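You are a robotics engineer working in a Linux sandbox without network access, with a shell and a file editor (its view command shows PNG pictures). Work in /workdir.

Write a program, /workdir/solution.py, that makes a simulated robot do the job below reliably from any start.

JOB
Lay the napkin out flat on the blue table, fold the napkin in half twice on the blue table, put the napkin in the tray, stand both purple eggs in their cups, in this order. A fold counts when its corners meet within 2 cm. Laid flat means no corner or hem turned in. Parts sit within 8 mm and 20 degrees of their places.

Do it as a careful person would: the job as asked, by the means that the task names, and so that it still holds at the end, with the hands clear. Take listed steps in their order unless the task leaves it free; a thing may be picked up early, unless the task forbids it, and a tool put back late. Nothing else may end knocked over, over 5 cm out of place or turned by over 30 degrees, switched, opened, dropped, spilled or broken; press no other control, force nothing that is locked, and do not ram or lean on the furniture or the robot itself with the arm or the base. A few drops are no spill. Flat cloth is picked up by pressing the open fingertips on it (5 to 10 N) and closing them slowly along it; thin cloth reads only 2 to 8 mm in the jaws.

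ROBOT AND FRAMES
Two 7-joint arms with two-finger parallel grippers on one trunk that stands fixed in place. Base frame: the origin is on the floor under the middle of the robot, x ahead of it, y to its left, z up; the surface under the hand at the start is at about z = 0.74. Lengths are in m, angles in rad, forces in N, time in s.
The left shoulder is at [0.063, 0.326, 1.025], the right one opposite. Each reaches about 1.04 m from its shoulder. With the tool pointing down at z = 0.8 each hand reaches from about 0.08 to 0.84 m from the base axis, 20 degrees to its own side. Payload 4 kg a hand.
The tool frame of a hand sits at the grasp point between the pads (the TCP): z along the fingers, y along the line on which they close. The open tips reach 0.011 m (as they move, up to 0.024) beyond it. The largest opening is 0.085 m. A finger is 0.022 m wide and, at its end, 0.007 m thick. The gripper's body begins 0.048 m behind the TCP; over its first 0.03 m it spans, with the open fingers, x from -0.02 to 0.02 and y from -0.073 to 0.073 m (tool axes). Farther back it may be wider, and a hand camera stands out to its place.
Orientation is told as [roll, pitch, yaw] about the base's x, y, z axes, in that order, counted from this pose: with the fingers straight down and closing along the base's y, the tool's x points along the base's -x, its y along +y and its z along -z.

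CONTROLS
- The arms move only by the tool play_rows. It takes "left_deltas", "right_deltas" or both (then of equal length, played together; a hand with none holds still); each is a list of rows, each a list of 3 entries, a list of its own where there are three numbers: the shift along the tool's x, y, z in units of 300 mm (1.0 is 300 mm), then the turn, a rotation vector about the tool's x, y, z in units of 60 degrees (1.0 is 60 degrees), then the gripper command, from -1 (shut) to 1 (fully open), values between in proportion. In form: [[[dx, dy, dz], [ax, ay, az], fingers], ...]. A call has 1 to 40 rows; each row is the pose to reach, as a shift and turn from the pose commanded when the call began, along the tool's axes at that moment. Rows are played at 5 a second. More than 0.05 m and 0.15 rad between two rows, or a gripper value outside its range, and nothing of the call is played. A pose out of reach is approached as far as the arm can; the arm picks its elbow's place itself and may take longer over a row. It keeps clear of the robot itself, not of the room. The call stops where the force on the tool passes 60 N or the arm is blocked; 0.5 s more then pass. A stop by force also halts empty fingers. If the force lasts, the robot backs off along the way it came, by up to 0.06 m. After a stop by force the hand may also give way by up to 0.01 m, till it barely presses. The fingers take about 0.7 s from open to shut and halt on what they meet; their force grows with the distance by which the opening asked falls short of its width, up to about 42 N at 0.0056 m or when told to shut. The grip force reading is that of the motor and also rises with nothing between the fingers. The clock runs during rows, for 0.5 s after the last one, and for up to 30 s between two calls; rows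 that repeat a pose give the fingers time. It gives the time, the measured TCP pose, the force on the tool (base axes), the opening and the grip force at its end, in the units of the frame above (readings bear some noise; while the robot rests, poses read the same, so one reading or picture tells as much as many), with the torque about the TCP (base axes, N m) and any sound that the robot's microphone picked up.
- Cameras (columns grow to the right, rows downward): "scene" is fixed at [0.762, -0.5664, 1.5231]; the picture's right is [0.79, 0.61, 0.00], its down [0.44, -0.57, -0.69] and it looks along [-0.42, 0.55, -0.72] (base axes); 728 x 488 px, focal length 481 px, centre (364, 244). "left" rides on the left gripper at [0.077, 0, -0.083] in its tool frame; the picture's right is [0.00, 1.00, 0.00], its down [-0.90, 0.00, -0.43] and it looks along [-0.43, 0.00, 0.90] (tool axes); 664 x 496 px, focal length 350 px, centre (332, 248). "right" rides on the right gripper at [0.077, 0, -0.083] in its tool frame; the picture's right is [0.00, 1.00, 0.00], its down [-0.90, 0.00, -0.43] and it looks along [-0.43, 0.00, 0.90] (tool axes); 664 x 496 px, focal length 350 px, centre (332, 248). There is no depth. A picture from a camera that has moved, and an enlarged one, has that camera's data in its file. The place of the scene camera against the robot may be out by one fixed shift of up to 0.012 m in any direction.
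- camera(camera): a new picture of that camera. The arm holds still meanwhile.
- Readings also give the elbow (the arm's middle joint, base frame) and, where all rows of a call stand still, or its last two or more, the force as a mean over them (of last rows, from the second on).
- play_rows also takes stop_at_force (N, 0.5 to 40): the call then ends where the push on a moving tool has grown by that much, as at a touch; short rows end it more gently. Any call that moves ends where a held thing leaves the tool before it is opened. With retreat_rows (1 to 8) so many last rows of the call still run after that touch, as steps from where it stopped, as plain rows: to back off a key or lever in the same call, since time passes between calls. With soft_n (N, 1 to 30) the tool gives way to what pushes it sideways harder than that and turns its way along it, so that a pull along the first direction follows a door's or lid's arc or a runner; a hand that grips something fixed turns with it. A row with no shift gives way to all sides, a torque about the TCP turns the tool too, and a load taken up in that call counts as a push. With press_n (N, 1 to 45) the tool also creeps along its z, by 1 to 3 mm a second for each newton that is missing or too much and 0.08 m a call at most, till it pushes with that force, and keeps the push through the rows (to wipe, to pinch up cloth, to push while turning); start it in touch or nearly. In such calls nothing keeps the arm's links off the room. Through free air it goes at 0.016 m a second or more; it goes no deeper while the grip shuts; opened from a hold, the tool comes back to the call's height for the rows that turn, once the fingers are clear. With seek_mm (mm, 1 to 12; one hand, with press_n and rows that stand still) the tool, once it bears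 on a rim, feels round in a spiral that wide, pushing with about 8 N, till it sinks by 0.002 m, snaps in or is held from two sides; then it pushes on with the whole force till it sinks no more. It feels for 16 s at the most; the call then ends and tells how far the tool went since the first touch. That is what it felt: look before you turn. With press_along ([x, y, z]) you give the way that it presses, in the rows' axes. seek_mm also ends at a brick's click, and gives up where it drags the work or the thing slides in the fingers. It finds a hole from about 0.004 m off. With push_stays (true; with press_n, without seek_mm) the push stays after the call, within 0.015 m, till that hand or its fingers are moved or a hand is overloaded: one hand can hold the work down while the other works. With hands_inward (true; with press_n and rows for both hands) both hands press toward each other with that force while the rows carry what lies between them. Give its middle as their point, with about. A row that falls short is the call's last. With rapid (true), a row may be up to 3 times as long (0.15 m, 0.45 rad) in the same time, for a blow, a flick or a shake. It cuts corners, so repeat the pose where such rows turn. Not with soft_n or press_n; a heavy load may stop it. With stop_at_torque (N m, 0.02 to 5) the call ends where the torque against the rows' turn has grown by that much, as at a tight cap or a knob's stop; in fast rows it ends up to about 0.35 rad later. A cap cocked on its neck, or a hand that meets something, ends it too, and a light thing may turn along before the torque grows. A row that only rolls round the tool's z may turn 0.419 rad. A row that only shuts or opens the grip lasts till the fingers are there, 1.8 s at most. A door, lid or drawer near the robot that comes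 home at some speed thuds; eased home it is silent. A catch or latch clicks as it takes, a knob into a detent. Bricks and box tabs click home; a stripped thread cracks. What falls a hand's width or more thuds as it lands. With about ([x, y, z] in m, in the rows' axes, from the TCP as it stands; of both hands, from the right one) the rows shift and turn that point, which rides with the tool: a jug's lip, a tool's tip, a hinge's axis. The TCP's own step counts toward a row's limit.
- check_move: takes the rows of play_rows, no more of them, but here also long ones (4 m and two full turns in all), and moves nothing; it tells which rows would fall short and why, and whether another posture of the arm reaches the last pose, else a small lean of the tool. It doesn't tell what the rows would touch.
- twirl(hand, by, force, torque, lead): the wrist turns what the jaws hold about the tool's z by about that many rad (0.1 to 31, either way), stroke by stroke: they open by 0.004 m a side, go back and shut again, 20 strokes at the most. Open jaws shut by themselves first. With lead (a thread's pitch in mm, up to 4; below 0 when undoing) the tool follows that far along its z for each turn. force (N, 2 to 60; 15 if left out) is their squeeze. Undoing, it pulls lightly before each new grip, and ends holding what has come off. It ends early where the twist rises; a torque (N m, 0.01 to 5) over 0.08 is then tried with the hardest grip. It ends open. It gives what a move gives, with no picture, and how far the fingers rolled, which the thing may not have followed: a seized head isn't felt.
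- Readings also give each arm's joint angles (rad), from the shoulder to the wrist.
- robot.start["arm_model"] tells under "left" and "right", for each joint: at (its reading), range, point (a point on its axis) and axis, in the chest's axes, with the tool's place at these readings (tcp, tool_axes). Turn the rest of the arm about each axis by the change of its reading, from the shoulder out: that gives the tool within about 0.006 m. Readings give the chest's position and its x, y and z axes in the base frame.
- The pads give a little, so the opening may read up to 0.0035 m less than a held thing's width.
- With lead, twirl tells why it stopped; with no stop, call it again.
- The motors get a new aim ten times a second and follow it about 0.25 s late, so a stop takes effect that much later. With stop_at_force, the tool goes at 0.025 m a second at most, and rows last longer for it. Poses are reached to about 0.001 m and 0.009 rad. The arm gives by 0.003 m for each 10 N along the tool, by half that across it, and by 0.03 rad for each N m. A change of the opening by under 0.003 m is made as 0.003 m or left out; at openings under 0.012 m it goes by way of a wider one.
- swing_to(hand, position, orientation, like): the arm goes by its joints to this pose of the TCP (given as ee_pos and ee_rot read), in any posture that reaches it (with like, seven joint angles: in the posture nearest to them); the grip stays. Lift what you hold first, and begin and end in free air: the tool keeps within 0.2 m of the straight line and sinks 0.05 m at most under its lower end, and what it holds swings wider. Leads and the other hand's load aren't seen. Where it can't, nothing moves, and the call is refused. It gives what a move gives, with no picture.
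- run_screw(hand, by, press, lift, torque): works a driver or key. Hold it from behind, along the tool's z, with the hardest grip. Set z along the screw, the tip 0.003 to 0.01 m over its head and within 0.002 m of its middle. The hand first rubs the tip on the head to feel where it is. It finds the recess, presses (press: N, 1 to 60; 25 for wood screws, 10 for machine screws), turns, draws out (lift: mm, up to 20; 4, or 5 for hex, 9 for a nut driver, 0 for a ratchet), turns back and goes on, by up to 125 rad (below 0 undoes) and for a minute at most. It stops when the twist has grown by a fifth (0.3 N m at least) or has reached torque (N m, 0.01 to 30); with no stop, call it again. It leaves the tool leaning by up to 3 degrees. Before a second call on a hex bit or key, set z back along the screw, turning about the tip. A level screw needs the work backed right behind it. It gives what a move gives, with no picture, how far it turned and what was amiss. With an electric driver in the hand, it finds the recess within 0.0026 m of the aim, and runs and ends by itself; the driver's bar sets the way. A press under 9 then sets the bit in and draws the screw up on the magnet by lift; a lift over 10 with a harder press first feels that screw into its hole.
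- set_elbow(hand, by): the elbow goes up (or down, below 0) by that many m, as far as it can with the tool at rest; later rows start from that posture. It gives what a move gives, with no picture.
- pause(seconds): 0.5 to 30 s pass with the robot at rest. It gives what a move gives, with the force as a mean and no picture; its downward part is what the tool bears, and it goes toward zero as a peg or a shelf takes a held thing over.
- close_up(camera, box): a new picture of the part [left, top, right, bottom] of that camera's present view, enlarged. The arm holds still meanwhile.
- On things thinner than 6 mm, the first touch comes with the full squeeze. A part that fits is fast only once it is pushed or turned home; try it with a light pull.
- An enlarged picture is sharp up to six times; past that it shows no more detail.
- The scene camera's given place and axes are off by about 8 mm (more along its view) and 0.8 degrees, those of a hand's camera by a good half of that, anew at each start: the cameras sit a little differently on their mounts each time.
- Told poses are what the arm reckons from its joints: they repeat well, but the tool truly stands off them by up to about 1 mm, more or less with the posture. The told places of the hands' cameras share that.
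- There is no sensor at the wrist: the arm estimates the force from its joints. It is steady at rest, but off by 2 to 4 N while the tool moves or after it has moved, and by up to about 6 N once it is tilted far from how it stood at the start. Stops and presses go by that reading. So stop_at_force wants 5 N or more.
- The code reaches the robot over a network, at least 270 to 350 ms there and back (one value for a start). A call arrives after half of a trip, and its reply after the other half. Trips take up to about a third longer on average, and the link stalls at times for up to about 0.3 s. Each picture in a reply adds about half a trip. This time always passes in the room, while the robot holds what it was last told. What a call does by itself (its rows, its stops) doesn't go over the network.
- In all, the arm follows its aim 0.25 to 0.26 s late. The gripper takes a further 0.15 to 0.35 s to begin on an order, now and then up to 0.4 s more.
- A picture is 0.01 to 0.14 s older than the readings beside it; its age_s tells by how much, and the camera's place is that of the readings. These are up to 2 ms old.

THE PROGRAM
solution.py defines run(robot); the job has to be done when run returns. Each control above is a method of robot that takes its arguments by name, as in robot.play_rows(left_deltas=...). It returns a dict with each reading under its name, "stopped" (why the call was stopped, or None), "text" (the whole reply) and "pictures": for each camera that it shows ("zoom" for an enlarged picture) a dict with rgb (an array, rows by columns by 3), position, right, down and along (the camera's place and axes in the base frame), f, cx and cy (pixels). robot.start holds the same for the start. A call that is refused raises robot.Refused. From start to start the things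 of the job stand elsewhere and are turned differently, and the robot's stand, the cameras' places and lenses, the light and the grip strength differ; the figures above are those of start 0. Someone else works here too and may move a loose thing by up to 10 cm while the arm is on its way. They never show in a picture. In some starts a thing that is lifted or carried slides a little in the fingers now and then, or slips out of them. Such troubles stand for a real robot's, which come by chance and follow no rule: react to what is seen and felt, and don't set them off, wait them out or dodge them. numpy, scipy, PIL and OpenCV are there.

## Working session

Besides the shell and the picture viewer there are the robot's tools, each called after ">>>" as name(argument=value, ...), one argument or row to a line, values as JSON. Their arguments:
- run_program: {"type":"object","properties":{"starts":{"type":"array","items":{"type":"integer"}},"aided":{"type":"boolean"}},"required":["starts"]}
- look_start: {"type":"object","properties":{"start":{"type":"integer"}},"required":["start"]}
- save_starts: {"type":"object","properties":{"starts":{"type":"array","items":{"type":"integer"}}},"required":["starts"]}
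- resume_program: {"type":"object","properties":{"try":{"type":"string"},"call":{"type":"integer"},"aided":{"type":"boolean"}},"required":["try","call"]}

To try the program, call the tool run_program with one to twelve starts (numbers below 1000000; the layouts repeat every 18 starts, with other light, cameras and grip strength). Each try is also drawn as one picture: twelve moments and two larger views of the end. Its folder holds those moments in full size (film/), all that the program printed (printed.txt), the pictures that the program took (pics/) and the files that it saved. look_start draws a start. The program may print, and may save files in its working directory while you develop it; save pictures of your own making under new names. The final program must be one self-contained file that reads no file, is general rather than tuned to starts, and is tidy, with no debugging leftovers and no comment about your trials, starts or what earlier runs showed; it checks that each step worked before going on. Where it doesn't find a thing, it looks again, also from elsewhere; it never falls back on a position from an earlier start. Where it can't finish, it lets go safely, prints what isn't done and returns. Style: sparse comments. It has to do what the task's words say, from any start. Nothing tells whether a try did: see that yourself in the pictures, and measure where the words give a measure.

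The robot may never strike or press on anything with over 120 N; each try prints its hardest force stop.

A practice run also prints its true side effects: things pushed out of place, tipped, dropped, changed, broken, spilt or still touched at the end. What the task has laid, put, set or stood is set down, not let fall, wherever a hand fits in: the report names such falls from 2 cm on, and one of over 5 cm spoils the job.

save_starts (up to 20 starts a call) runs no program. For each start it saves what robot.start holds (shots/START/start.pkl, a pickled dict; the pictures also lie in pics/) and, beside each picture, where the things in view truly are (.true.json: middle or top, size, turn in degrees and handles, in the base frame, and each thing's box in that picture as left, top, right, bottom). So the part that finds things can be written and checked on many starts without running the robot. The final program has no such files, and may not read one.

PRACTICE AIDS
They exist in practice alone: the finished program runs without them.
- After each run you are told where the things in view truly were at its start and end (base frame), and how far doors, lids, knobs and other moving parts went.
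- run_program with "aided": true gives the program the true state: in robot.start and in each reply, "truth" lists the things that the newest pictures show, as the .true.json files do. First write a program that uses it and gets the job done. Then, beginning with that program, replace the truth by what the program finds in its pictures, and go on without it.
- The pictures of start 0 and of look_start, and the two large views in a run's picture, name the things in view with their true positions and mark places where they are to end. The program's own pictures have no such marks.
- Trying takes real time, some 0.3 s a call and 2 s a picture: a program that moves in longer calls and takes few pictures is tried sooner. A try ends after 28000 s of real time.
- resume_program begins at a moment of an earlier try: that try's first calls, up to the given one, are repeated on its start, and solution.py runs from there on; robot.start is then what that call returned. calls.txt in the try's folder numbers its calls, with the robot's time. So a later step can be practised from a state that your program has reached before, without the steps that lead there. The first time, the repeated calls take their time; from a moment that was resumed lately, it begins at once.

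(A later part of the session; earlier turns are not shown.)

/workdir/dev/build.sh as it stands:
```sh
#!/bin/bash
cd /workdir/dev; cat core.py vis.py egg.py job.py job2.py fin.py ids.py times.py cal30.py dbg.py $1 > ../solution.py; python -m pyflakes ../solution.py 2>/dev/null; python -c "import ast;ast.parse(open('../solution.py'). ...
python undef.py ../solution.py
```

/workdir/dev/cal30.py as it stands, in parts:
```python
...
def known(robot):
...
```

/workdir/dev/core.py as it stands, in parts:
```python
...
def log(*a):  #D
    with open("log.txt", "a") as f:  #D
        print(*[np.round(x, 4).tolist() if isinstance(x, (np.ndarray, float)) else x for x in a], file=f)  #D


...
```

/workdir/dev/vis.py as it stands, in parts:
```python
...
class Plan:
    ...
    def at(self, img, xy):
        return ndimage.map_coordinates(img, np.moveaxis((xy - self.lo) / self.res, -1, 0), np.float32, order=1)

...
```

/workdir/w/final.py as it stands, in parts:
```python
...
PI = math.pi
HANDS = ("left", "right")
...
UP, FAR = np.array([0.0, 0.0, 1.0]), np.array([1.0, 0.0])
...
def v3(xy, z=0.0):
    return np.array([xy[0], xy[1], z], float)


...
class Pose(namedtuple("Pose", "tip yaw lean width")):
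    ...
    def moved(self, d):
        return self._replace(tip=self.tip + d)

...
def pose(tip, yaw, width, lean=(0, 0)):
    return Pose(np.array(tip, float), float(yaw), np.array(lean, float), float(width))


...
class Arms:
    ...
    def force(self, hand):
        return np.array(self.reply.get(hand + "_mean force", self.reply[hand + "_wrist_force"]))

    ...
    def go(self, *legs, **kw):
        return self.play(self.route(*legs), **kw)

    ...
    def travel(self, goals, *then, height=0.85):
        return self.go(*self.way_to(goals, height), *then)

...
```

```bash
cd /workdir/dev; cat vis.py; cat fin.py m10.py m11.py; cat dbg.py
```

```text
def project(pic, pts):
    d = np.asarray(pts, float) - pic["position"]
    w = np.maximum(d @ pic["along"], 1e-6)
    return np.stack([d @ pic["right"] / w * pic["f"] + pic["cx"] - 0.5,
                     d @ pic["down"] / w * pic["f"] + pic["cy"] - 0.5], -1)


def onto(pic, uv, z):
    u, v = (np.asarray(uv, float) + 0.5 - [pic["cx"], pic["cy"]]).T / pic["f"]
    ray = np.multiply.outer(u, pic["right"]) + np.multiply.outer(v, pic["down"]) + pic["along"]
    return pic["position"][:2] + ray[..., :2] * (z - pic["position"][2]) / ray[..., 2:]


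def corrected(pic, mount):
    told = np.stack([pic["right"], pic["down"], pic["along"]], 1)
    right, down, along = (told @ Rot.from_rotvec(mount[:3]).as_matrix()).T
    return dict(pic, position=pic["position"] + told @ mount[3:], right=right, down=down, along=along)


class Plan:
    """A hand camera's picture laid onto a level plane; rows run along x, columns along y."""

    def __init__(self, pic, lo, hi, z, res=0.001):
        self.lo, self.res = np.array(lo, float), res
        self.grid = np.stack(np.meshgrid(np.arange(lo[0], hi[0], res), np.arange(lo[1], hi[1], res), indexing="ij"), -1)
        u, v = project(pic, np.insert(self.grid, 2, z, -1)).astype(np.float32).transpose(2, 0, 1)
        self.rgb = cv2.remap(pic["rgb"], u, v, cv2.INTER_LINEAR).astype(np.float32)
        rows, cols = pic["rgb"].shape[:2]
        fingers = np.interp(abs(u - pic["cx"]) / pic["f"], *FINGERS) if pic.get("open", True) else 0.05
        self.seen = (u > 0) & (v > 0) & (u < cols - 1) & (v < rows - 1) & ((v - pic["cy"]) / pic["f"] < fingers)
        r, _, b = cv2.GaussianBlur(self.rgb, (0, 0), 0.7).transpose(2, 0, 1)
        self.warm = (r - b) / (r + b + 8)

    def xy(self, rc):
        return self.lo + np.asarray(rc, float) * self.res

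    def at(self, img, xy):
        return ndimage.map_coordinates(img, np.moveaxis((xy - self.lo) / self.res, -1, 0), np.float32, order=1)

    def disc(self, across):
        n = int(across / self.res) | 1
        return cv2.getStructuringElement(cv2.MORPH_ELLIPSE, (n, n))

    def opened(self, mask, across):
        return cv2.morphologyEx(mask.astype(np.uint8), cv2.MORPH_OPEN, self.disc(across)) > 0

    def blobs(self, mask, least):
        n, labels, stats, _ = cv2.connectedComponentsWithStats(mask.astype(np.uint8))
        return [labels == i for i in sorted(range(1, n), key=lambda i: -stats[i, 4]) if stats[i, 4] * self.res ** 2 > least]


def find_tray(pic):
    """Middle of the tray and the direction of its long side."""
    plan = Plan(pic, (0.1, -0.6), (0.9, 0.3), RIM, 0.002)
    wood = plan.seen & (plan.warm > 0.15) & (plan.rgb[..., 0] > 0.95 * plan.rgb[..., 1])
    pieces = plan.blobs(plan.opened(wood, 0.03), 0.001)
    for n in range(1, len(pieces) + 1):
        box = cv2.boxPoints(cv2.minAreaRect(plan.grid[np.any(pieces[:n], 0)].astype(np.float32))).astype(float)
        short, long = sorted((box[1] - box[0], box[2] - box[1]), key=np.linalg.norm)
        if dist([np.linalg.norm(long), np.linalg.norm(short)], TRAY) < 0.02:
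            return box.mean(0), unit(long) * np.sign(long[0])
    return None


def find_edge(pic, tray):
    """How far ahead the blue table begins, beside the tray; None if that is not in the picture."""
    plan = Plan(pic, tray + (-0.4, 0.14), tray + (0, 0.3), TABLE)
    r, _, b = plan.rgb.transpose(2, 0, 1)
    first = int(np.median(plan.opened(plan.seen & (b > 1.2 * r) & (b > 0.55 * np.median(b[-100:])), 0.015).argmax(0)))
    return plan.xy((first, 0))[0] if first > 3 and plan.seen[first - 3].mean() > 0.5 else None


def find_rims(pic, near, within):
    """Middles of what look like cups' rims, the plainest first."""
    plan = Plan(pic, near - within - 0.07, near + within + 0.07, CUP_TOP)
    blue = np.log(cv2.GaussianBlur(plan.rgb[..., 2], (0, 0), 0.8) + 10)

    def ring(way, r):
        return np.roll(blue, tuple(np.rint(-way * r / plan.res).astype(int)), (0, 1))

    def exact(middle):
        radii = CUP_R + np.arange(-0.003, 0.003, 0.0001)
        ridge = sum(w * plan.at(blue, middle + WAYS[:, None] * (radii + d)[:, None]) for w, d in ((2, 0), (-1, 0.003), (-1, -0.003)))
        rim = middle + WAYS * radii[ridge.argmax(1), None]
        return optimize.least_squares(lambda c: np.linalg.norm(rim - c[:2], axis=1) - c[2], [*middle, CUP_R],
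                                      loss="soft_l1", f_scale=0.0003).x[:2]

    score = sum(np.clip(ring(w, CUP_R) - np.maximum(ring(w, CUP_R - 0.004), ring(w, CUP_R + 0.004)), -0.05, 0.1) for w in WAYS) / 32
    score[cv2.erode(plan.seen.astype(np.uint8), plan.disc(0.056), borderValue=0) == 0] = 0
    peaks = np.argwhere((score == ndimage.maximum_filter(score, 15)) & (score > 0.015))
    return [exact(plan.xy(p)) for p in sorted(peaks, key=lambda p: -score[tuple(p)])[:6]]


def find_cups(pic, near, within, eggs=()):
    """Middles of the two cups, the left one first; a cup may be hidden under one of the eggs."""
    places = find_rims(pic, near, within) + [egg[:2] for egg in eggs]
    pairs = (np.array([p, q]) for i, p in enumerate(places) for q in places[:i] if abs(dist(p, q) - CUP_GAP) < 0.006)
    return next((pair[np.argsort(-pair[:, 1])] for pair in pairs), None)


def calibrate(views):
    """Mount errors of the hand cameras from views (hand, picture, the cups in it); also the cups and the misfit."""
    pixels = [project(pic, np.insert(cups, 2, CUP_TOP, 1)) for _, pic, cups in views]

    def misfit(x):
        mount, cups = dict(zip(HANDS, x[:12].reshape(2, 6))), x[12:].reshape(2, 2)
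        off = [onto(corrected(pic, mount[h]), uv, CUP_TOP) - cups for (h, pic, _), uv in zip(views, pixels)]
        return np.concatenate([np.ravel([(d.mean(0) / 0.001, (d[0] - d[1]) / 0.0004) for d in off]),
                               x[:12] / np.tile([0.015] * 3 + [0.008] * 3, 2)])

    fit = optimize.least_squares(misfit, np.r_[np.zeros(12), views[-1][2].ravel()], loss="soft_l1", x_scale=0.01)
    return dict(zip(HANDS, fit.x[:12].reshape(2, 6))), fit.x[12:].reshape(2, 2), abs(fit.fun[:-12]).max()


def fit_line(pts):
    middle = pts.mean(0)
    _, s, axes = np.linalg.svd(pts - middle, full_matrices=False)
    return middle, axes[0], s[1] / math.sqrt(len(pts))


def begun_at(frame, way):
    """The anticlockwise corners, beginning at the side that faces that way."""
    return np.roll(frame, -min(range(4), key=lambda i: perp(unit(frame[i - 3] - frame[i])) @ way), 0)


def square_of(mm, a, b):
    return np.mgrid[-mm:mm + 1, -mm:mm + 1].reshape(2, -1).T @ np.array([a, b]) / 1000


KINDS = ((0, 0), (0, 1), (1, 0), (1, 1))
Corner = namedtuple("Corner", "p a b kind match")


class Cloth:
    """The napkin's outline in a plan, anticlockwise, a point to the millimetre."""

    def __init__(self, plan, mask, known):
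        self.plan, self.mask = plan, mask
        self.area = mask.sum() * plan.res ** 2
        self.middle = plan.grid[mask].mean(0)
        line = max(cv2.findContours(mask.astype(np.uint8), cv2.RETR_EXTERNAL, cv2.CHAIN_APPROX_NONE)[0], key=len)
        line = ndimage.gaussian_filter1d(plan.xy(line[:, 0, ::-1]), 1.0, axis=0, mode="wrap")
        line = np.vstack([line, line[:1]])
        run = np.r_[0, np.cumsum(np.linalg.norm(np.diff(line, axis=0), axis=1))]
        line = np.stack([np.interp(np.arange(0, run[-1], 0.001), run, k) for k in line.T], -1)
        self.line = line if cross(line, np.roll(line, -1, 0)).sum() > 0 else line[::-1]
        self.true = plan.at(cv2.erode(known.astype(np.uint8), plan.disc(0.008), borderValue=0), self.line) > 0.99
        self.whole = self.true.mean() > 0.995

    def index(self, p):
        return int(np.linalg.norm(self.line - p, axis=1).argmin())

    def gap(self, p):
        return dist(self.line[self.index(p)], p)

    def edge(self, p):
        """The place on the outline nearest to p, and the way inward from it."""
        part = self.line.take(self.index(p) + np.arange(-13, 14), axis=0, mode="wrap")
        return part.mean(0), perp(unit(part[-8:].mean(0) - part[:8].mean(0)))

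    def weave(self, places, a, b, n, kinds=KINDS):
        """Where among the places n by n checks start best: how well, there, and which of the first two stripes are yellow."""
        g = (np.arange(3 * n) + 0.5) / 3
        v = self.plan.at(self.plan.warm, places[:, None, None] + CHECK * (g[:, None, None] * a + g[:, None] * b)).reshape(len(places), -1)
        v -= v.mean(1, keepdims=True)
        models = [np.array([0, 0.33, 1])[((g.astype(int) + i) % 2)[:, None] + (g.astype(int) + j) % 2].ravel() for i, j in kinds]
        match = v @ np.array([unit(m - m.mean()) for m in models]).T / (np.linalg.norm(v, axis=1, keepdims=True) + 1e-9)
        i, k = np.unravel_index(match.argmax(), match.shape)
        return float(match[i, k]), places[i], kinds[k]

    def kind(self):
        """Whether the outermost stripes of the flat napkin are yellow, at its right and at its far hem."""
        f = self.facing(FAR)
        a, b = unit(f[1] - f[0]), unit(f[3] - f[0])
        return self.weave(f.mean(0) + square_of(5, a, b), a, b, 6)[2]

    def landmark(self):
        """Four by four checks round the folded napkin's middle: how far from their start the middle is, and their kind."""
        f = self.facing(FAR)
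        a, b = unit(f[1] - f[0]), unit(f[3] - f[0])
        _, p, kind = self.weave(self.middle - 2 * CHECK * (a + b) + square_of(8, a, b), a, b, 4)
        return np.array([a, b]) @ (self.middle - p), kind

    def middle_by(self, landmark, near, way):
        """The napkin's middle and its turn from that way, by its landmark near the given place; None if it is not there."""
        (off, kind), found = landmark, []
        for turn in np.arange(-9, 10) * 0.05:
            a = perp(heading(angle(way) + turn))
            lead = off[0] * a + off[1] * perp(a)
            match, p, _ = self.weave(near - lead + square_of(13, a, perp(a)), a, perp(a), 4, [kind])
            found.append((match, turn, p + lead))
        match, turn, middle = max(found)
        log("  landmark", round(match, 2), round(turn, 2), np.rint(1000 * (middle - near)))  #D
        return (middle, turn) if match > 0.7 else None

    def top_corner(self, centre, a, b, kind, least):
        """Follows the top layer's checks from the napkin's centre out to its corner of that kind; None if they break off."""
        p, kinds = centre + (2 * CHECK - 0.002) * (a + b), [kind, (1 - kind[0], 1 - kind[1])]
        self.chain = []  #D
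        for k in range(8):
            match, p, _ = self.weave(p + CHECK * (a + b) + square_of(3 if k else 14, a, b), a, b, 2, [kinds[k % 2]])
            self.chain.append(match)  #D
            if match < least:
                return None
        return p + 2 * CHECK * (a + b)

    def points(self):
        """The outline's pointed places, the likeliest true corners first."""
        c, n = self.line, len(self.line)
        a, b = np.roll(c, -14, 0) - c, np.roll(c, 14, 0) - c
        turn = np.arctan2(cross(a, b), (a * b).sum(1)) % (2 * PI)
        found = []
        for i in np.flatnonzero((turn == ndimage.minimum_filter1d(turn, 21, mode="wrap")) & (turn < 2.3)):
            sides = [(i + s * np.arange(3, 26)) % n for s in (1, -1)]
            (m, a, bend_a), (k, b, bend_b) = (fit_line(c[s]) for s in sides)
            a, b = a * np.sign(a @ (m - c[i])), b * np.sign(b @ (k - c[i]))
            if cross(a, b) > 0.5 and self.true[sides].all():
                p = m + a * cross(k - m, b) / cross(a, b)
                (small, _, kind), (large, _, same) = (max((self.weave(p[None], a * s, b * s, k) for s in (0.92, 1, 1.1)), key=lambda w: w[0]) for k in (2, 3))
                kind, same = sum(kind), sum(same)
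                faults = 0.6 * max(abs(a @ b) - 0.2, 0) + 200 * max(bend_a, bend_b, 0.0006) - 0.12 + 60 * max(dist(p, c[i]) - 0.003, 0)
                found.append(Corner(p, a, b, kind, 0.7 * small + 0.3 * large * (kind == same) - faults))
        return sorted(found, key=lambda k: -k.match)

    def frame(self):
        """The four corners of the outline's straight sides, anticlockwise."""
        box = cv2.boxPoints(cv2.minAreaRect(self.line.astype(np.float32))).astype(float)
        box = box if cross(box[1] - box[0], box[2] - box[1]) > 0 else box[::-1]
        sides = []
        for p, q in zip(box, np.roll(box, -1, 0)):
            along, depth = (self.line - p) @ unit(q - p), (self.line - p) @ perp(unit(q - p))
            part = self.line[(along > 0.03) & (along < dist(p, q) - 0.03) & (depth < 0.05)]
            part = part if len(part) > 20 else np.linspace(p, q)
            for _ in range(3):
                middle, way, _ = fit_line(part)
                part = part[(part - middle) @ perp(way) * np.sign(way @ (q - p)) < 0.005]
            sides.append((middle, way))
        return np.array([m + a * cross(k - m, b) / cross(a, b) for (m, a), (k, b) in zip(sides, sides[-1:] + sides)])

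    def flat(self, share, side, blunt, dent):
        """Whether it shows that share of a square, with no shorter side, no blunter corner and no deeper dent."""
        if self.area < share * SIDE ** 2:
            return False
        frame = self.frame()
        sides = np.roll(frame, -1, 0) - frame
        within = np.min([(self.line - p) @ perp(unit(s)) for p, s in zip(frame, sides)], 0)
        log("  square", float(self.area / SIDE ** 2), float(np.linalg.norm(sides, axis=1).min()), [round(1000 * self.gap(p)) for p in frame], float(within.max()))  #D
        return np.linalg.norm(sides, axis=1).min() > side and max(map(self.gap, frame)) < blunt and within.max() < dent

    def facing(self, way):
        return begun_at(self.frame(), way)

    def folds(self, crease):
        """How often it is folded in half, roughly, with the first crease facing that way; 0 if not so."""
        if not 0.2 < self.area / SIDE ** 2 < 0.56:
            return 0
        f = self.facing(crease)
        sides = np.linalg.norm(np.roll(f, -1, 0) - f, axis=1)
        count = 1 if sides[0] > 0.26 else 2
        return count * int(abs(sides * (count / 2, 1, count / 2, 1) - SIDE / 2).max() < 0.03 and perp(unit(f[0] - f[1])) @ crease > 0.9)

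    def faults(self, crease, kind, slack=0.0):
        """For each open corner of the folded napkin that does not meet, by its side, how far its top layer is off; None if turned in."""
        f, (i, j) = self.facing(crease), kind
        sides, middle = np.linalg.norm(np.roll(f, -1, 0) - f, axis=1), (f[0] + f[1]) / 2
        across, found = unit(f[2] + f[3] - 2 * middle), {}
        if sides[0] > 0.26:
            quarters = {"left": (middle, f[1], f[2], (1 - i, 1 - j), sides[1]), "right": (middle, f[0], f[3], (i, 1 - j), sides[3])}
        else:
            quarters = {"left": (f[0], f[1], f[2], (i, j), sides)}
        for h, (centre, end, corner, stripes, sizes) in quarters.items():
            top = self.top_corner(centre, unit(end - centre), across, stripes, 0.72 - 15 * slack)
            log("  corner", h, np.rint(sizes * 1000), round(1000 * self.gap(corner)), round(min(self.chain), 2), top is not None and np.rint(1000 * (top - corner)))  #D
            if top is None or dist(top, corner) > 0.0135 + slack or self.gap(corner) > 0.011 + slack or abs(sizes - 0.1775).max() > 0.0145 + slack:
                found[h] = None if top is None else top - corner
        return found


def find_cloth(plan, known, near=None):
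    """The checked cloth among the warm-coloured patches of the known part of the plan."""
    known = known & plan.seen
    if known.mean() < 0.1:
        return None
    table = np.percentile(plan.warm[known], 10)
    checks = abs(plan.warm - cv2.blur(plan.warm, plan.disc(0.03).shape)) > 0.08
    yellow = (plan.rgb[..., 1] > 1.4 * plan.rgb[..., 2]) & (plan.rgb[..., 0] > plan.rgb[..., 1])
    blobs = plan.blobs(plan.opened(known & (plan.warm > table + 0.17), 0.003), 0.001)
    blobs = [b for b in blobs if checks[b].mean() > 0.2 and yellow[b].mean() > 0.08]
    if near is not None:
        blobs.sort(key=lambda b: np.linalg.norm(plan.grid[b] - near, axis=1).min())
    return Cloth(plan, ndimage.binary_fill_holes(blobs[0]), known) if blobs else None


def find_cloth_in_tray(pic, tray, way, hand=(0, 0)):
    """The napkin on the tray's floor, where its white and yellow checks differ from the wood, but for the part round the hand."""
    plan = Plan(pic, tray - 0.22, tray + 0.22, TRAY_FLOOR + 0.005)
    u, v = (plan.grid - tray) @ way, (plan.grid - tray) @ perp(way)
    floor = plan.seen & (abs(u) < TRAY[0] / 2 - 0.012) & (abs(v) < TRAY[1] / 2 - 0.012)
    yellow = plan.opened(floor & (plan.warm > np.median(plan.warm[floor]) + 0.15), 0.005)
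    white = plan.opened(floor & (plan.warm < np.median(plan.warm[floor]) - 0.12), 0.005)
    white &= (u < 0.095) | (abs(v) > 0.07)
    checked = cv2.morphologyEx((yellow | white).astype(np.uint8), cv2.MORPH_CLOSE, np.ones((31, 31))) > 0
    blobs = plan.blobs(checked & (np.linalg.norm(plan.grid - hand, axis=2) > 0.06), 0.01)
    if not blobs:
        return None
    hull = cv2.convexHull(cv2.findNonZero(blobs[0].astype(np.uint8)))
    return Cloth(plan, cv2.fillConvexPoly(np.zeros(floor.shape, np.uint8), hull, 1) > 0, floor)


Egg = namedtuple("Egg", "middle axis")


def find_eggs(pic, z=CUP_TOP):
    """For each egg its rough middle, taken to be that high, and its outline as the normals of planes that touch it."""
    r, g, b = cv2.GaussianBlur(pic["rgb"].astype(np.float32), (0, 0), 1.0).transpose(2, 0, 1)
    purple = cv2.morphologyEx((np.minimum(r, b) > 1.1 * g + 2).astype(np.uint8), cv2.MORPH_OPEN, np.ones((5, 5)))
    for line in cv2.findContours(purple, cv2.RETR_EXTERNAL, cv2.CHAIN_APPROX_NONE)[0]:
        extent = ((line[:, 0] + 0.5 - [pic["cx"], pic["cy"]]) @ WAYS.T).max(0) + 0.3
        normals = np.c_[WAYS, -extent / pic["f"]] @ np.array([pic["right"], pic["down"], pic["along"]])
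        normals /= np.linalg.norm(normals, axis=1, keepdims=True)
        ray = np.linalg.lstsq(normals, np.full(len(WAYS), -0.023), rcond=None)[0]
        scale = (z - pic["position"][2]) / ray[2]
        if 0.7 < scale < 1.35:
            yield pic["position"] + ray * scale, normals[normals[:, 2] > -0.25]


def fit_egg(views, near):
    """The egg, its axis toward the pointed end, that fits the views (camera's place, outline); None if none does."""
    if len(views) < 2:
        return None
    normals, offsets = np.vstack([n for _, n in views]), np.concatenate([n @ (eye - near) for eye, n in views])

    def misfit(x):
        u = normals @ unit(x[3:])
        bulge = np.sqrt(EGG_R ** 2 * (1 - u * u) + (EGG_L * u) ** 2) - EGG_POINT * u * (1 - u * u)
        return np.r_[normals @ x[:3] + 1000 * (bulge - offsets), np.linalg.norm(x[3:]) - 1]

    fits = [optimize.least_squares(misfit, [0, 0, 0, *axis], loss="soft_l1", f_scale=0.3)
            for axis in (UP, *map(v3, WAYS[::8]), *(unit(v3(way, 1)) for way in WAYS[4::8]))]
    best = min(fits, key=lambda fit: (fit.x[5] < -0.4, fit.cost))
    axis = unit(best.x[3:])
    log("  fit", len(views), near + best.x[:3] / 1000, axis, float(np.median(abs(best.fun))))  #D
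    return Egg(near + best.x[:3] / 1000, axis) if np.median(abs(best.fun)) < 1 else None

    def withdraw(self):
        """Sets down and lets go of whatever the hands hold, and takes them clear."""
        A = self.arms
        busy = [h for h in HANDS if self.holding([h]) or A.at[h].tip[2] < 0.8]
        if busy:
            self.let_go(busy)
        A.travel({h: reachable(h, p.but(tip=v3(p.tip, max(p.tip[2], 0.98)))) for h, p in A.at.items()})


def run(robot):
    job = Job(robot)
    todo = ["lay the napkin flat and fold it twice", "put the napkin in the tray", "stand both eggs in their cups"]
    try:
        job.survey()
        cloth = job.fold_napkin()
        del todo[0]
        job.into_tray(cloth)
        del todo[0]
        job.stand_eggs()
        del todo[0]
    except (GiveUp, robot.Refused) as trouble:
        print("Stopped:", trouble)
    finally:
        print("Not done: " + "; ".join(todo) if todo else "Done.")
        job.withdraw()


def main(robot):
    J, A, sid = known(robot)
    VAR.update(limit=170, accept=1, short=0.078, aside=-0.004, press=9, tilt=0.03, slide=0.006)
    J.shake_out = J.open_up = lambda *cloth: 1 / 0
    try:
        J.fold_napkin()
    except ZeroDivisionError:
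        pass


def main(robot):
    VAR.update(limit=300, accept=1, nudge=1, shots=1)
    Job.shake_out = Job.open_up = lambda *a: 1 / 0
    eggs = Job.stand_eggs

    def stand(J):
        if J.arms.reply["time"] < 400:
            eggs(J)
            log("DONE", J.arms.reply["time"])

    Job.stand_eggs = stand
    real_run(robot)


real_run = run
VAR, SID = {}, [0]
RES = "0"


def report(tag, A, cloth, k=None):
    T = nap(A.seen)
    c = np.array(T["own_corners"]) if T else np.zeros((4, 3))
    out = []
    for q in (cloth.points() if cloth else []):
        j = int(np.argmin(np.linalg.norm(c[:, :2] - q.p, axis=1)))
        if (q.match > 0.55 or dist(c[j, :2], q.p) < 0.008) and (k is None or dist(k.p, q.p) < 0.03):
            d = np.round((q.p - c[j, :2]) * 1000).astype(int)
            out.append(f"c{j}k{q.kind}:{q.match:.2f}({d[0]},{d[1]})")
    if tag == "close":
        return log("  close", *out)
    log(tag, A.reply["time"], T and T["lies_open"], "top", T and T["top_z"], [round(dist(c[i], c[i - 1]) * 1000) for i in range(4)], "z", np.round((c[:, 2] - TABLE) * 1000).astype(int),
        cloth and f"area {cloth.area / SIDE ** 2:.3f} {'' if cloth.whole else 'CUT'}", *out)


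def run(robot):
    import traceback, pickle
    try:
        main(robot)
    except Exception:
        log("CRASH", traceback.format_exc())
    pickle.dump(DUMP, open("dump.pkl", "wb"))


def gaps(tag, A):
    T = nap(A.seen)
    if T:
        c = np.array(T["own_corners"])
        d = sorted(round(dist(p, q) * 1000) for p, q in itertools.combinations(c, 2))
        log(tag, A.reply["time"], "open", T["lies_open"], "gap", d[:2] if T["lies_open"] > 0.38 else d[-1])


REF = []


def corners(tag, A, shoot=False, cam="left"):
    if shoot:
        TAG[0] = tag
        A.shot(cam)
    T = nap(A.seen)
    if T:
        c = np.array(T["own_corners"])
        q = np.stack([(c[:, :2] - REF[0]) @ REF[1], (c[:, :2] - REF[0]) @ REF[2], c[:, 2] - TABLE], 1)
        log("  @" + tag, str(np.round(q * 1000).astype(int).tolist()).replace(" ", ""), round(1000 * max(dist(p, q) for p in c for q in c)),
            round(1000 * max(dist(p[:2], q[:2]) for p in c for q in c)), [A.width(h) for h in HANDS if A.width(h) < 0.02])


def egg_truth(A):
    return [(t["centre"], t["yaw"], t["tilt"]) for t in A.seen.get("truth", []) if t["name"] == "purple egg"]


def hung(tag, A, along, origin=None, cam="left"):
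    TAG[0] = tag
    A.shot(cam)
    T = nap(A.seen)
    if T:
        c = np.array(T["own_corners"])
        o = np.mean([A.at[h].tip[:2] for h in HANDS], 0) if origin is None else origin
        q = np.stack([(c[:, :2] - o) @ along, (c[:, :2] - o) @ perp(along), c[:, 2] - TABLE], 1)
        log("  @" + tag, str(np.round(q * 1000).astype(int).tolist()).replace(" ", ""), [A.width(h) for h in HANDS if A.width(h) < 0.02])


def placed(A, cloth, tray):
    T, tr = nap(A.seen), next((t for t in A.seen.get("truth", []) if "tray" in t["name"]), None)
    if cloth and T and tr:
        c = np.array((tr.get("centre") or tr.get("top") or tr["top_centre"])[:2])
        C = np.array(T["own_corners"])
        log("TRAY", A.reply["time"], "gap", round(1000 * max(dist(p, q) for p in C for q in C)), "open", T["lies_open"], "true off", np.rint((np.array(T["centre"][:2]) - c) * 1000), "seen", np.rint((cloth.middle - tray) * 1000))


def resumed(robot):
    J = Job(robot); A = J.arms
    t = min(CAL, key=lambda t: abs(t - robot.start["time"]))
    log("resumed", robot.start["time"], t)
    l, r, J.cups, J.tray, J.tray_way = map(np.array, CAL[t])
    A.mount, J.edge = {"left": l, "right": r}, J.tray[0] - 0.205
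    J.site = np.array([max(J.edge + 0.05, 0.31) + SIDE / 2, J.tray[1] + 0.38])
    return J, A


def stag(tag, A, inward, cam="right"):
    """corners relative to the lowest-index bottom layer, in layer order by the first look"""
    TAG[0] = tag
    A.shot(cam)
    T = nap(A.seen)
    if T:
        c = np.array(T["own_corners"])
        o = c[np.argmin(c[:, 2])] if not VAR.get("o") else c[VAR["o"][0]]
        VAR.setdefault("o", [int(np.argmin(c[:, 2]))])
        q = np.stack([(c - o)[:, :2] @ inward, (c - o)[:, :2] @ perp(inward), c[:, 2] - o[2]], 1)
        log("  @" + tag, str(np.round(q * 1000).astype(int).tolist()).replace(" ", ""), round(1000 * max(dist(p, q) for p in c for q in c)), [A.width(h) for h in HANDS if A.width(h) < 0.02])




P = {}


def held_off(A, off):
    T, tr = nap(A.seen), next((t for t in A.seen.get("truth", []) if "tray" in t["name"]), None)
    if T and tr:
        c = np.array((tr.get("centre") or tr.get("top") or tr["top_centre"])[:2])
        C = np.array(T["own_corners"])
        log("  @held", "gap", round(1000 * max(dist(p, q) for p in C for q in C)), "true", np.rint((np.array(T["centre"][:2]) - c) * 1000), "seen", np.rint(-off * 1000), "yaw", T.get("yaw"))
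    else:
        log("  @held seen", np.rint(-off * 1000))


MARK = {}


def mark(A, origin, along, pairs):
    T = nap(A.seen)
    MARK.clear()
    if T:
        c = np.array(T["own_corners"])
        a = (c[:, :2] - origin) @ along
        moving, fixed = [i for i in range(4) if a[i] < -0.17], [i for i in range(4) if a[i] >= -0.17]
        if pairs:
            moving.sort(key=lambda i: -c[i, 1]); fixed.sort(key=lambda i: -c[i, 1])
        else:
            moving.sort(key=lambda i: -c[i, 2]); fixed.sort(key=lambda i: c[i, 2]); fixed = fixed[:1] * 2 + fixed[1:]
        MARK.update(c=c, along=along, moving=moving, fixed=fixed)


def pair(tag, A, shoot=False, cam="left"):
    if shoot:
        TAG[0] = tag
        A.shot(cam)
    T = nap(A.seen)
    if T and MARK:
        c, al = np.array(T["own_corners"]), MARK["along"]
        M = np.array([v3(al), v3(perp(al)), UP])
        f = lambda v: str(np.rint(M @ v * 1000).astype(int).tolist()).replace(" ", "")
        log("  @" + tag, *[f(c[i] - c[j]) for i, j in zip(MARK["moving"], MARK["fixed"])], "B", *[f(c[j] - MARK["c"][j]) for j in MARK["fixed"][-2:]], [A.width(h) for h in HANDS if A.width(h) < 0.02])


def whole(tag, J, f):
    A = J.arms
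    TAG[0] = tag
    for cam in HANDS[:1 + (tag in ("lifted", "high"))][::-1]:
        A.shot(cam, WHOLE)
        DUMP[-1].update(f=f, kind=J.kind, at={h: tuple(p) for h, p in A.at.items()})
    pair(tag, A)
```

```bash
cd /workdir; ls -d tries/* 2>/dev/null | tail -3; ls | head -30; cat dev/fq.sh; sed -n '/def fold_twice/,/def open_up/p' dev/job_v57.py; sed -n '/def pinch/,/def holding/p' dev/job_v57.py
```

```text
dev
log.txt
pics
runs
shots
solution.py
start0
w
#!/bin/bash
for r in "$@"; do echo "== $(basename $r)"; awk '/^VARIANT/{s=1; printf "\n"; next} /^REDO/{print; s=0} /^CYCLE/{s=0; printf "%s ", $2} /^SLIDE/{printf "slide "} /!|Error|^TRAY|REJECT|DONE/{print; next} s{print}' $r/log.txt | grep -E "${F:-^w|^slide|@(carried|look)|FOLD|MEND|corner|missed|lost|!|Error|TRAY|REDO|REJECT|DONE}" | awk '!(p==$0){print} {p=$0}' | sed -E "s/ \[\]//; s/\('(l|r)[a-z]+', \[([^]]*)\], [0-9.]+, /(\1 \2 /g; s/\.0\b//g; s/'//g; s/, /,/g; s/  corner (l|r)[a-z]+/ \1/; s/ open / /" | awk '{ if ($0 ~ /^ [lr] |^FOLD|^MEND|^REDO/) printf " %s", $0; else printf "\n%s", $0 } END {print ""}' | cut -c1-250; done
    def fold_twice(self, frame):
        """Turns the far end of the doubled napkin over onto its near end."""
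        A = self.arms
        ends, goals = {"left": frame[2], "right": frame[1]}, {"left": frame[3], "right": frame[0]}
        along = unit(goals["left"] - ends["left"])
        across = -perp(along)
        inset, lean = {"left": 0.058, "right": -0.016}, {"left": 0.16, "right": -0.36}
        REF[:] = goals["left"], along, across  #D
        corners("start", A)  #D

        def at(h, p, z, width=0.0, tilt=0.0):
            tip = v3(p - across * inset[h], TABLE + z)
            q = grounded(reachable(h, pose(tip, fit_yaw(h, p, angle(across) + PI, 0, 2 * PI), width, across * lean[h])))
            return q.but(lean=q.lean - along * tilt)

        def over(t, z):
            return {h: at(h, ends[h] + along * 0.038 + (goals[h] - ends[h] + 0.008 * across - 0.072 * along) * t, z) for h in HANDS}

        def both_layers():
            log("  widths", [A.width(h) for h in HANDS])  #D
            return A.width("left") > 0.0022

        grips = {h: Grip(at(h, ends[h] + along * 0.0165, 0.001, 0.043, 0.05), along, 0) for h in HANDS}
        if not (self.pinch(grips, [(0, 1), (0.004, 1)], {"left": 0.0022, "right": HELD})
                and self.carry((over(0.08, 0.04), 0.025), (over(0.2, 0.08), 0.025), (over(0.2, 0.08), 1, 2)) and both_layers()):
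            A.go((over(0, 0.004), 0.015))
            self.stroke({h: -along for h in HANDS}, 0.06)
            return self.let_go()
        corners("lifted", A, True)  #D
        arc = [(over(t, z), 0.025) for t, z in ((0.3, 0.095), (0.5, 0.11), (0.75, 0.085), (0.9, 0.045))]
        if not self.carry(*arc, (over(1, 0.01), 0.015)):
            return self.let_go()
        corners("carried", A, True)  #D
        A.play([{h: A.at[h].but(width=OPEN) for h in HANDS}] * 3)
        corners("opened", A, True)  #D
        self.sweep({h: at(h, goals[h] - along * 0.06, 0.004) for h in HANDS}, along)
        corners("swept", A, True)  #D

        def on_corner(within, z):
            return {"left": at("left", goals["left"] - along * within + across * (0.058 - within), z)}

        A.go({"right": self.rest("right")})
        A.go(on_corner(0.05, 0.05), (on_corner(0.04, 0.018), 0.015), (on_corner(0.016, 0.012), 0.008))
        A.play([{"left": A.at["left"]}] * 6, press_n=6)
        A.go({"left": A.at["left"].back(0.06).but(width=OPEN)})
        corners("pressed", A, True)  #D

    def folded(self):
        """Looks how often the napkin is folded with its corners meeting; gives that, or None, and its frame from the first crease on."""
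        TAG[0] = "folded"  #D
        cloth = self.overview()
        gaps("FOLD", self.arms)  #D
        return cloth.folds(-heading(SLANT)), cloth

    def unfold(self, cloth):
        """Hangs a badly folded napkin from the open corner of its top layer, and lays it down trailing."""
        A = self.arms
        corner = cloth.edge(cloth.facing(-heading(SLANT))[3])[0]
        inward = unit(cloth.middle - corner)
        grip = grip_at("left", corner + 0.048 * inward, inward, (-0.017, 0.017))

        def at(t, z):
            return {"left": reachable("left", pose(v3(self.site + t * heading(0.85), z), grip.pose.yaw, 0))}

        if self.pinch({"left": grip}, [(0, 0), (0.004, 0), (0.015, 0)]):
            self.carry(({"left": A.at["left"].moved(0.06 * UP)}, 0.02), (at(-0.1, 1.2), 0.04), (at(-0.2, 1.2), 0.03), (at(-0.2, 1.2), 1, 4),
                       (at(-0.1, 1.12), 0.03), (at(0.17, 0.78), 0.03), (at(0.2, 0.75), 0.015))
        self.let_go(["left"])

    def fold_napkin(self):
        """Gives the napkin once it lies folded twice; begins anew where a fold does not come out right."""
        for attempt in range(4):
            self.fold_once(self.flatten())
            folds, cloth = self.folded()
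            for _ in range(3):
                if folds == 1:
                    self.fold_twice(cloth.facing(-heading(SLANT)))
                    folds, cloth = self.folded()
            if VAR.pop("redo", 0):  #D
                folds = None  #D
            if folds == 2:
                return cloth
            log("REDO", self.arms.reply["time"])  #D
            self.unfold(cloth)
        raise GiveUp("the napkin's corners would not meet")
    def pinch(self, grips, tries, least=None, step=0.006, press=7):
        """Presses the open fingertips down and shuts them; tells whether all hold cloth.

        Each try says how much deeper the inner finger goes, and how far the outer one does the closing alone."""
        A = self.arms
        todo = grips
        for k, (deeper, sweep) in enumerate(tries):
            poses = {h: g.pose.moved(v3(g.inward) * deeper / 2).but(width=g.pose.width + deeper) for h, g in todo.items()}
            if k:
                self.stroke({h: -tries[k - 1][1] * g.inward for h, g in todo.items()}, max(p.width for p in poses.values()))
            if not A.travel({h: p.back(0.04) for h, p in poses.items()}, ({h: p.back(0.005) for h, p in poses.items()}, 0.03), height=0.78):
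                return False
            now = dict(A.at)
            wide = max(p.width for p in poses.values())
            parts = [1] * 4 + list(np.linspace(1, 0.015 / wide, round(wide / step) - 1)) + [0] * 3
            A.play([{h: now[h].but(width=now[h].width * f).moved(v3(g.inward) * sweep * now[h].width / 2 * (1 - f)) for h, g in todo.items()}
                    for f in parts], press_n=press)
            log("  pinch", A.reply["time"], [(h, np.round(A.at[h].lean, 2).tolist(), round(A.at[h].yaw, 2), A.width(h)) for h in todo])  #D
            todo = {h: g for h, g in grips.items() if not (least[h] if least else HELD) < A.width(h) < 0.02}
            if not todo:
                return True
        return False

    def holding(self, hands=HANDS):
```

```bash
cd /workdir; ls runs | tail -14; for r in runs/083*; do echo "== $r"; awk '/^VARIANT/{s=1} s' $r/log.txt | grep -E "pinch|crease|@(mid|carried|opened|swept|look)|FOLD|corner|!" | sed -n '5,16p' | cut -c1-200; done 2>/dev/null | head -150
```

```text
082_start37
082_start39
083_start42
083_start43
083_start44
083_start45
083_start46
083_start47
083_start48
083_start49
083_start50
083_start51
083_start52
083_start53
== runs/083_start42
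== runs/083_start43
  corner right 180.0 2 0.98 [1.0, 7.0]
  pinch 309.4 [('left', [-0.17, -0.03], 3.15, 0.0068), ('right', [0.37, -0.03], 3.15, 0.0036)]
  crease 185.0
  @mid [-100,-15,47] [-104,-19,39] B [-2,0,0] [-2,0,1] [0.0043, 0.0032]
  @carried [-56,-10,18] [-61,-8,9] B [10,1,0] [11,0,-1] [0.0047, 0.0032]
  @opened [3,-1,4] [-1,2,14] B [10,1,-1] [11,0,-2] [0.0, 0.0]
  @swept [3,2,2] [1,5,15] B [102,-5,-1] [104,-5,-2] [0.0, 0.0]
  @look [3,2,2] [1,5,15] B [102,-5,-1] [104,-5,-2] []
FOLD 365.1 open 0.25 gap 16
== runs/083_start44
  corner right 177.0 3 0.92 [3.0, 1.0]
  pinch 259.4 [('left', [-0.17, -0.02], 3.13, 0.0036), ('right', [0.38, -0.04], 3.12, 0.0044)]
  crease 181.5
  @mid [-54,-8,59] [-74,-15,54] B [-2,0,0] [-1,0,0] [0.0021, 0.004]
  @carried [-18,-2,21] [-39,-8,22] B [11,-8,0] [13,-8,-1] [0.0021, 0.004]
  @opened [2,-12,16] [-63,-3,12] B [6,-3,0] [8,-3,0] [0.0, 0.0]
  @swept [11,-2,6] [6,1,10] B [4,-2,0] [7,-2,-1] [0.0, 0.0]
  @look [11,-2,6] [6,1,10] B [4,-2,0] [7,-2,-1] []
FOLD 312.9 open 0.26 gap 15
  corner left [180.0, 184.0, 184.0, 176.0] 5 0.98 [2.0, -4.0]
  corner left [180.0, 184.0, 184.0, 176.0] 5 0.98 [2.0, -4.0]
  pinch 329.9 [('right', [0.0, 0.01], 5.45, 0.0021)]
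== runs/083_start45
  corner right 180.0 2 0.91 [1.0, 2.0]
  pinch 279.4 [('left', [-0.17, -0.03], 3.15, 0.0059), ('right', [0.38, -0.02], 3.15, 0.0048)]
  crease 183.0
  @mid [-92,-15,63] [-108,-20,32] B [-1,0,0] [0,0,0] [0.0056, 0.0044]
  @carried [-38,-23,35] [-62,-14,4] B [3,4,0] [5,4,0] [0.0056, 0.0044]
  @opened [1,-4,2] [-5,-1,16] B [3,5,0] [5,4,0] [0.0, 0.0]
  @swept [2,-2,1] [-1,2,15] B [139,-58,0] [143,-60,-1] [0.0, 0.0]
  @look [2,-2,1] [-1,2,15] B [139,-58,0] [143,-60,-1] []
FOLD 333.9 open 0.25 gap 16
== runs/083_start46
  corner right 180.0 3 0.99 [4.0, 2.0]
  pinch 220.7 [('left', [-0.17, -0.03], 3.14, 0.0035), ('right', [0.38, -0.04], 3.14, 0.0035)]
  crease 181.5
  @mid [-94,-11,61] [-108,-19,32] B [-2,1,0] [-1,0,0] [0.0032, 0.0019]
  @carried [-51,-17,37] [-77,-50,10] B [2,5,0] [4,5,0] [0.0035, 0.0024]
  @opened [0,-8,7] [-8,-5,10] B [2,4,0] [4,4,0] [0.0, 0.0]
  @swept [2,-5,1] [3,-6,2] B [1,7,0] [3,7,0] [0.0, 0.0]
  @look [2,-5,1] [3,-6,2] B [1,7,0] [3,7,0] []
FOLD 278.4 open 0.26 gap 7
  corner left [180.0, 180.0, 180.0, 179.0] 4 0.98 [5.0, -2.0]
  corner left [180.0, 180.0, 180.0, 179.0] 4 0.98 [5.0, -2.0]
  pinch 296.8 [('right', [0.04, -0.03], 5.59, 0.0027)]
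== runs/083_start47
  corner right 178.0 4 0.95 [5.0, 8.0]
  pinch 255.5 [('left', [-0.17, -0.02], 3.15, 0.0072), ('right', [0.38, -0.03], 3.14, 0.0043)]
  crease 188.5
  @mid [-84,-6,53] [-88,-1,48] B [-2,0,0] [-3,0,1] [0.0072, 0.0043]
  @carried [-33,-4,25] [-35,1,22] B [10,0,0] [11,4,-5] [0.0072, 0.0043]
  @opened [2,-4,20] [-2,3,19] B [11,0,0] [13,4,-9] [0.0, 0.0]
  @swept [5,0,9] [0,2,8] B [17,-2,0] [18,3,-10] [0.0, 0.0]
  @look [5,0,9] [0,2,8] B [17,-2,0] [18,3,-10] []
FOLD 309.8 open 0.26 gap 10
  corner left [183.0, 182.0, 184.0, 178.0] 2 0.98 [1.0, -6.0]
  corner left [183.0, 182.0, 184.0, 178.0] 2 0.98 [1.0, -6.0]
  pinch 330.9 [('right', [-0.0, -0.0], 5.51, 0.0019)]
== runs/083_start48
  corner right 179.0 2 0.99 [3.0, 1.0]
  pinch 209.0 [('left', [-0.17, -0.02], 3.15, 0.0044), ('right', [0.38, -0.02], 3.15, 0.0032)]
  crease 163.0
  @mid [-77,-8,75] [-89,-18,45] B [-9,-4,0] [-9,-4,0] [0.002, 0.0032]
  @carried [-73,-16,44] [-80,-16,17] B [-2,-3,0] [-1,-4,0] [0.002, 0.0032]
  @opened [-77,1,21] [-83,-17,16] B [-2,-3,0] [-2,-3,0] [0.0, 0.0]
  @swept [32,0,0] [25,-3,2] B [13,-13,0] [15,-12,-7] [0.0, 0.0]
  @look [32,0,0] [25,-3,2] B [13,-13,0] [15,-12,-7] []
FOLD 261.0 open 0.28 gap 33
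  corner left [191.0, 183.0, 195.0, 178.0] 5 0.93 [6.0, -6.0]
  corner left [191.0, 183.0, 195.0, 178.0] 5 0.93 [6.0, -6.0]
  pinch 278.3 [('right', [-0.0, -0.0], 5.43, 0.002)]
== runs/083_start49
  corner right 179.0 7 0.93 [5.0, 2.0]
  pinch 332.6 [('left', [-0.18, -0.03], 3.15, 0.0023), ('right', [0.38, -0.03], 3.15, 0.0032)]
  crease 180.0
  @mid [-64,-5,68] [-177,-150,4] B [-5,-1,0] [-6,-1,0] [0.0021, 0.0028]
  @carried [-60,-7,39] [-137,-154,18] B [8,-4,0] [8,-3,-1] [0.0021, 0.0028]
  @opened [-22,1,6] [-152,-156,16] B [8,-3,0] [8,-2,-2] [0.0, 0.0]
  @swept [27,-13,12] [-57,-149,2] B [10,-2,0] [17,3,-8] [0.0, 0.0]
  @look [27,-13,12] [-57,-149,2] B [10,-2,0] [17,3,-8] []
FOLD 385.9 open 0.25 gap 161
  corner left [177.0, 179.0, 179.0, 174.0] 8 0.44 False
  @swept [29,-5,10] [-43,-151,3] B [17,-2,0] [26,4,-13] [0.0, 0.0]
  @look [29,-5,10] [-43,-151,3] B [17,-2,0] [26,4,-13] []
== runs/083_start50
  corner right 179.0 2 0.99 [3.0, 1.0]
  pinch 250.8 [('left', [-0.18, -0.02], 3.14, 0.0021), ('right', [0.38, -0.03], 3.13, 0.0038)]
  crease 187.5
  @mid [-104,-16,55] [-124,-51,16] B [-4,-2,0] [-4,-2,0] [0.0021, 0.0035]
  @carried [-57,-14,26] [-86,-52,22] B [8,-2,0] [11,-2,0] [0.0021, 0.0035]
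  @opened [0,7,14] [-99,-60,12] B [8,-2,0] [11,-2,-1] [0.0, 0.0]
  @swept [0,11,3] [-17,-56,14] B [11,-1,0] [14,0,-4] [0.0, 0.0]
  @look [0,11,3] [-17,-56,14] B [11,-1,0] [14,0,-4] []
FOLD 303.2 open 0.26 gap 70
  corner left [181.0, 189.0, 181.0, 176.0] 6 0.12 False
  @swept [0,11,0] [-21,-55,13] B [16,-2,0] [19,-1,-4] [0.0, 0.0]
  @look [0,11,0] [-21,-55,13] B [16,-2,0] [19,-1,-4] []
== runs/083_start51
  corner right 178.0 2 0.97 [2.0, -0.0]
  pinch 360.8 [('left', [-0.36, -0.01], 3.12, 0.0076), ('right', [0.2, -0.03], 3.13, 0.004)]
  crease 178.5
  @mid [-96,-7,38] [-90,1,35] B [-4,-1,0] [-5,-2,0] [0.0033, 0.0036]
  @carried [-56,0,10] [-57,2,8] B [3,-2,-1] [3,-2,-4] [0.0036, 0.0036]
  @opened [1,1,15] [-14,5,20] B [3,-2,-1] [3,-2,-4] [0.0, 0.0]
  @swept [0,4,4] [-4,5,5] B [3,-2,-1] [3,-2,-4] [0.0, 0.0]
  @look [0,4,4] [-4,5,5] B [3,-2,-1] [3,-2,-4] []
FOLD 414.2 open 0.26 gap 8
  corner left [179.0, 184.0, 183.0, 178.0] 2 0.95 [2.0, -3.0]
  corner left [179.0, 184.0, 183.0, 178.0] 2 0.95 [2.0, -3.0]
  pinch 438.3 [('right', [0.07, -0.5], 4.85, 0.0069)]
== runs/083_start52
  corner right 180.0 4 0.92 [5.0, 3.0]
  pinch 252.3 [('left', [-0.17, -0.02], 3.13, 0.0048), ('right', [0.38, -0.03], 3.14, 0.0035)]
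  crease 184.5
  @mid [-44,-50,47] [-102,-16,37] B [-1,0,0] [-2,0,0] [0.0035, 0.0035]
  @carried [-18,-51,6] [-56,-6,7] B [9,0,0] [9,3,-3] [0.0035, 0.0035]
  @opened [-12,-48,0] [-9,-6,39] B [9,0,1] [9,3,-5] [0.0, 0.0]
  @swept [-18,-45,0] [3,0,9] B [9,0,1] [8,4,-6] [0.0, 0.0]
  @look [-18,-45,0] [3,0,9] B [9,0,1] [8,4,-6] []
FOLD 307.5 open 0.26 gap 51
  corner left [180.0, 181.0, 182.0, 179.0] 2 0.98 [1.0, -4.0]
  corner left [180.0, 181.0, 182.0, 179.0] 2 0.98 [1.0, -4.0]
  pinch 333.9 [('right', [-0.0, -0.0], 5.51, 0.0029)]
== runs/083_start53
  corner right 179.0 2 0.98 [2.0, 0.0]
  pinch 224.4 [('left', [-0.18, -0.02], 3.15, 0.0047), ('right', [0.38, -0.02], 3.15, 0.002)]
  crease 187.5
  @mid [-78,-14,73] [-99,-10,49] B [-2,0,0] [-2,0,0] [0.002, 0.002]
  @carried [-38,-8,37] [-33,-1,22] B [18,-5,0] [18,-5,-1] [0.002, 0.002]
  @opened [8,-9,5] [-23,4,4] B [18,-5,0] [19,-4,-5] [0.0, 0.0]
  @swept [8,-7,0] [-5,2,8] B [109,-56,0] [113,-53,-7] [0.0, 0.0]
  @look [8,-7,0] [-5,2,8] B [109,-56,0] [113,-53,-7] []
FOLD 281.3 open 0.26 gap 18
```

```bash
cd /workdir/runs/083_start45; ls; grep -n "push_stays" calls.txt | head; grep -n -B3 -A4 "push_stays" calls.txt | head -40 | cut -c1-260; tail -3 calls.txt | cut -c1-200; head -3 calls.txt | cut -c1-300
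```

```text
calls.txt
dump.pkl
film
film.png
log.txt
pics
printed.txt
solution.py
133 333.9 s play_rows
134 334.2 s close_up
135 335.7 s play_rows
1 8.4 s swing_to
2 16.4 s swing_to
3 18.8 s play_rows
```

```bash
cd /workdir/dev; grep -n "def known" -A14 cal30.py | cut -c1-200; cat > e35.py <<'E'


def main(robot):
    J, A, sid = known(robot)
    al, ac = np.array([0, 1.0]), np.array([1.0, 0])
    c = J.site + (0.0, 0.14)
    def f(tag):
        log(tag, *[(h, np.round(A.force(h), 1).tolist(), np.round(A.reply[h + "_wrist_force"], 1).tolist()) for h in HANDS])
    for near in (0.024, 0.157):
        p = c - near * ac
        g = {h: pose(v3(p - b * al, 0.86), PI, 0, l * al) for h, b, l in (("right", 0.15, -0.6), ("left", 0.08, 0.3))}
        A.travel({h: q.moved(0.04 * UP) for h, q in g.items()}, (g, 0.015), (g, 1, 3), height=0.9)
        f("iron")
        A.go(({h: q.moved(-0.005 * UP) for h, q in g.items()}, 0.001))
        f("  slow")
        A.go(({"left": A.at["left"].moved(0.1 * v3(al))}, 0.0072))
        f("  along")
    p = J.site - (0, 0.2)
    g = {h: pose(v3(p - b * ac, 0.86), PI, 0.045, l * ac) for h, b, l in (("right", 0.016, 0.38), ("left", 0.149, -0.08))}
    A.travel({h: q.moved(0.04 * UP) for h, q in g.items()}, (g, 0.03), (g, 1, 3), height=0.9)
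    f("pinch")
    log([k for k in A.reply])
E
./build.sh e35.py
```

```text
6:def known(robot):
7-    J = Job(robot); A = J.arms
8-    sid, l, r, J.cups, J.tray, J.tray_way = map(np.array, KNOWN[min(KNOWN, key=lambda k: dist(k, robot.start["pictures"]["left"]["position"]))])
9-    A.mount, J.edge = {"left": l, "right": r}, J.tray[0] - 0.205
10-    log("calib 0", l, r, J.cups); log("tray", J.tray, J.tray_way); log("start", sid)
11-    J.site = np.array([max(J.edge + 0.05, 0.31) + SIDE / 2, J.tray[1] + 0.38])
12-    A.swing("right", pose([0.45, -0.28, 1.02], PI, OPEN))
13-    A.swing("left", pose([0.45, 0.26, 1.02], PI, OPEN))
14-    return J, A, int(sid)
15-
16-
17:def known_as(robot, sid):
18-    J = Job(robot); A = J.arms
19-    _, l, r, J.cups, J.tray, J.tray_way = map(np.array, next(v for v in KNOWN.values() if v[0] == sid))
20-    A.mount, J.edge = {"left": l, "right": r}, J.tray[0] - 0.205
21-    J.site = np.array([max(J.edge + 0.05, 0.31) + SIDE / 2, J.tray[1] + 0.38])
22-    return J, A
undefined: {}
```

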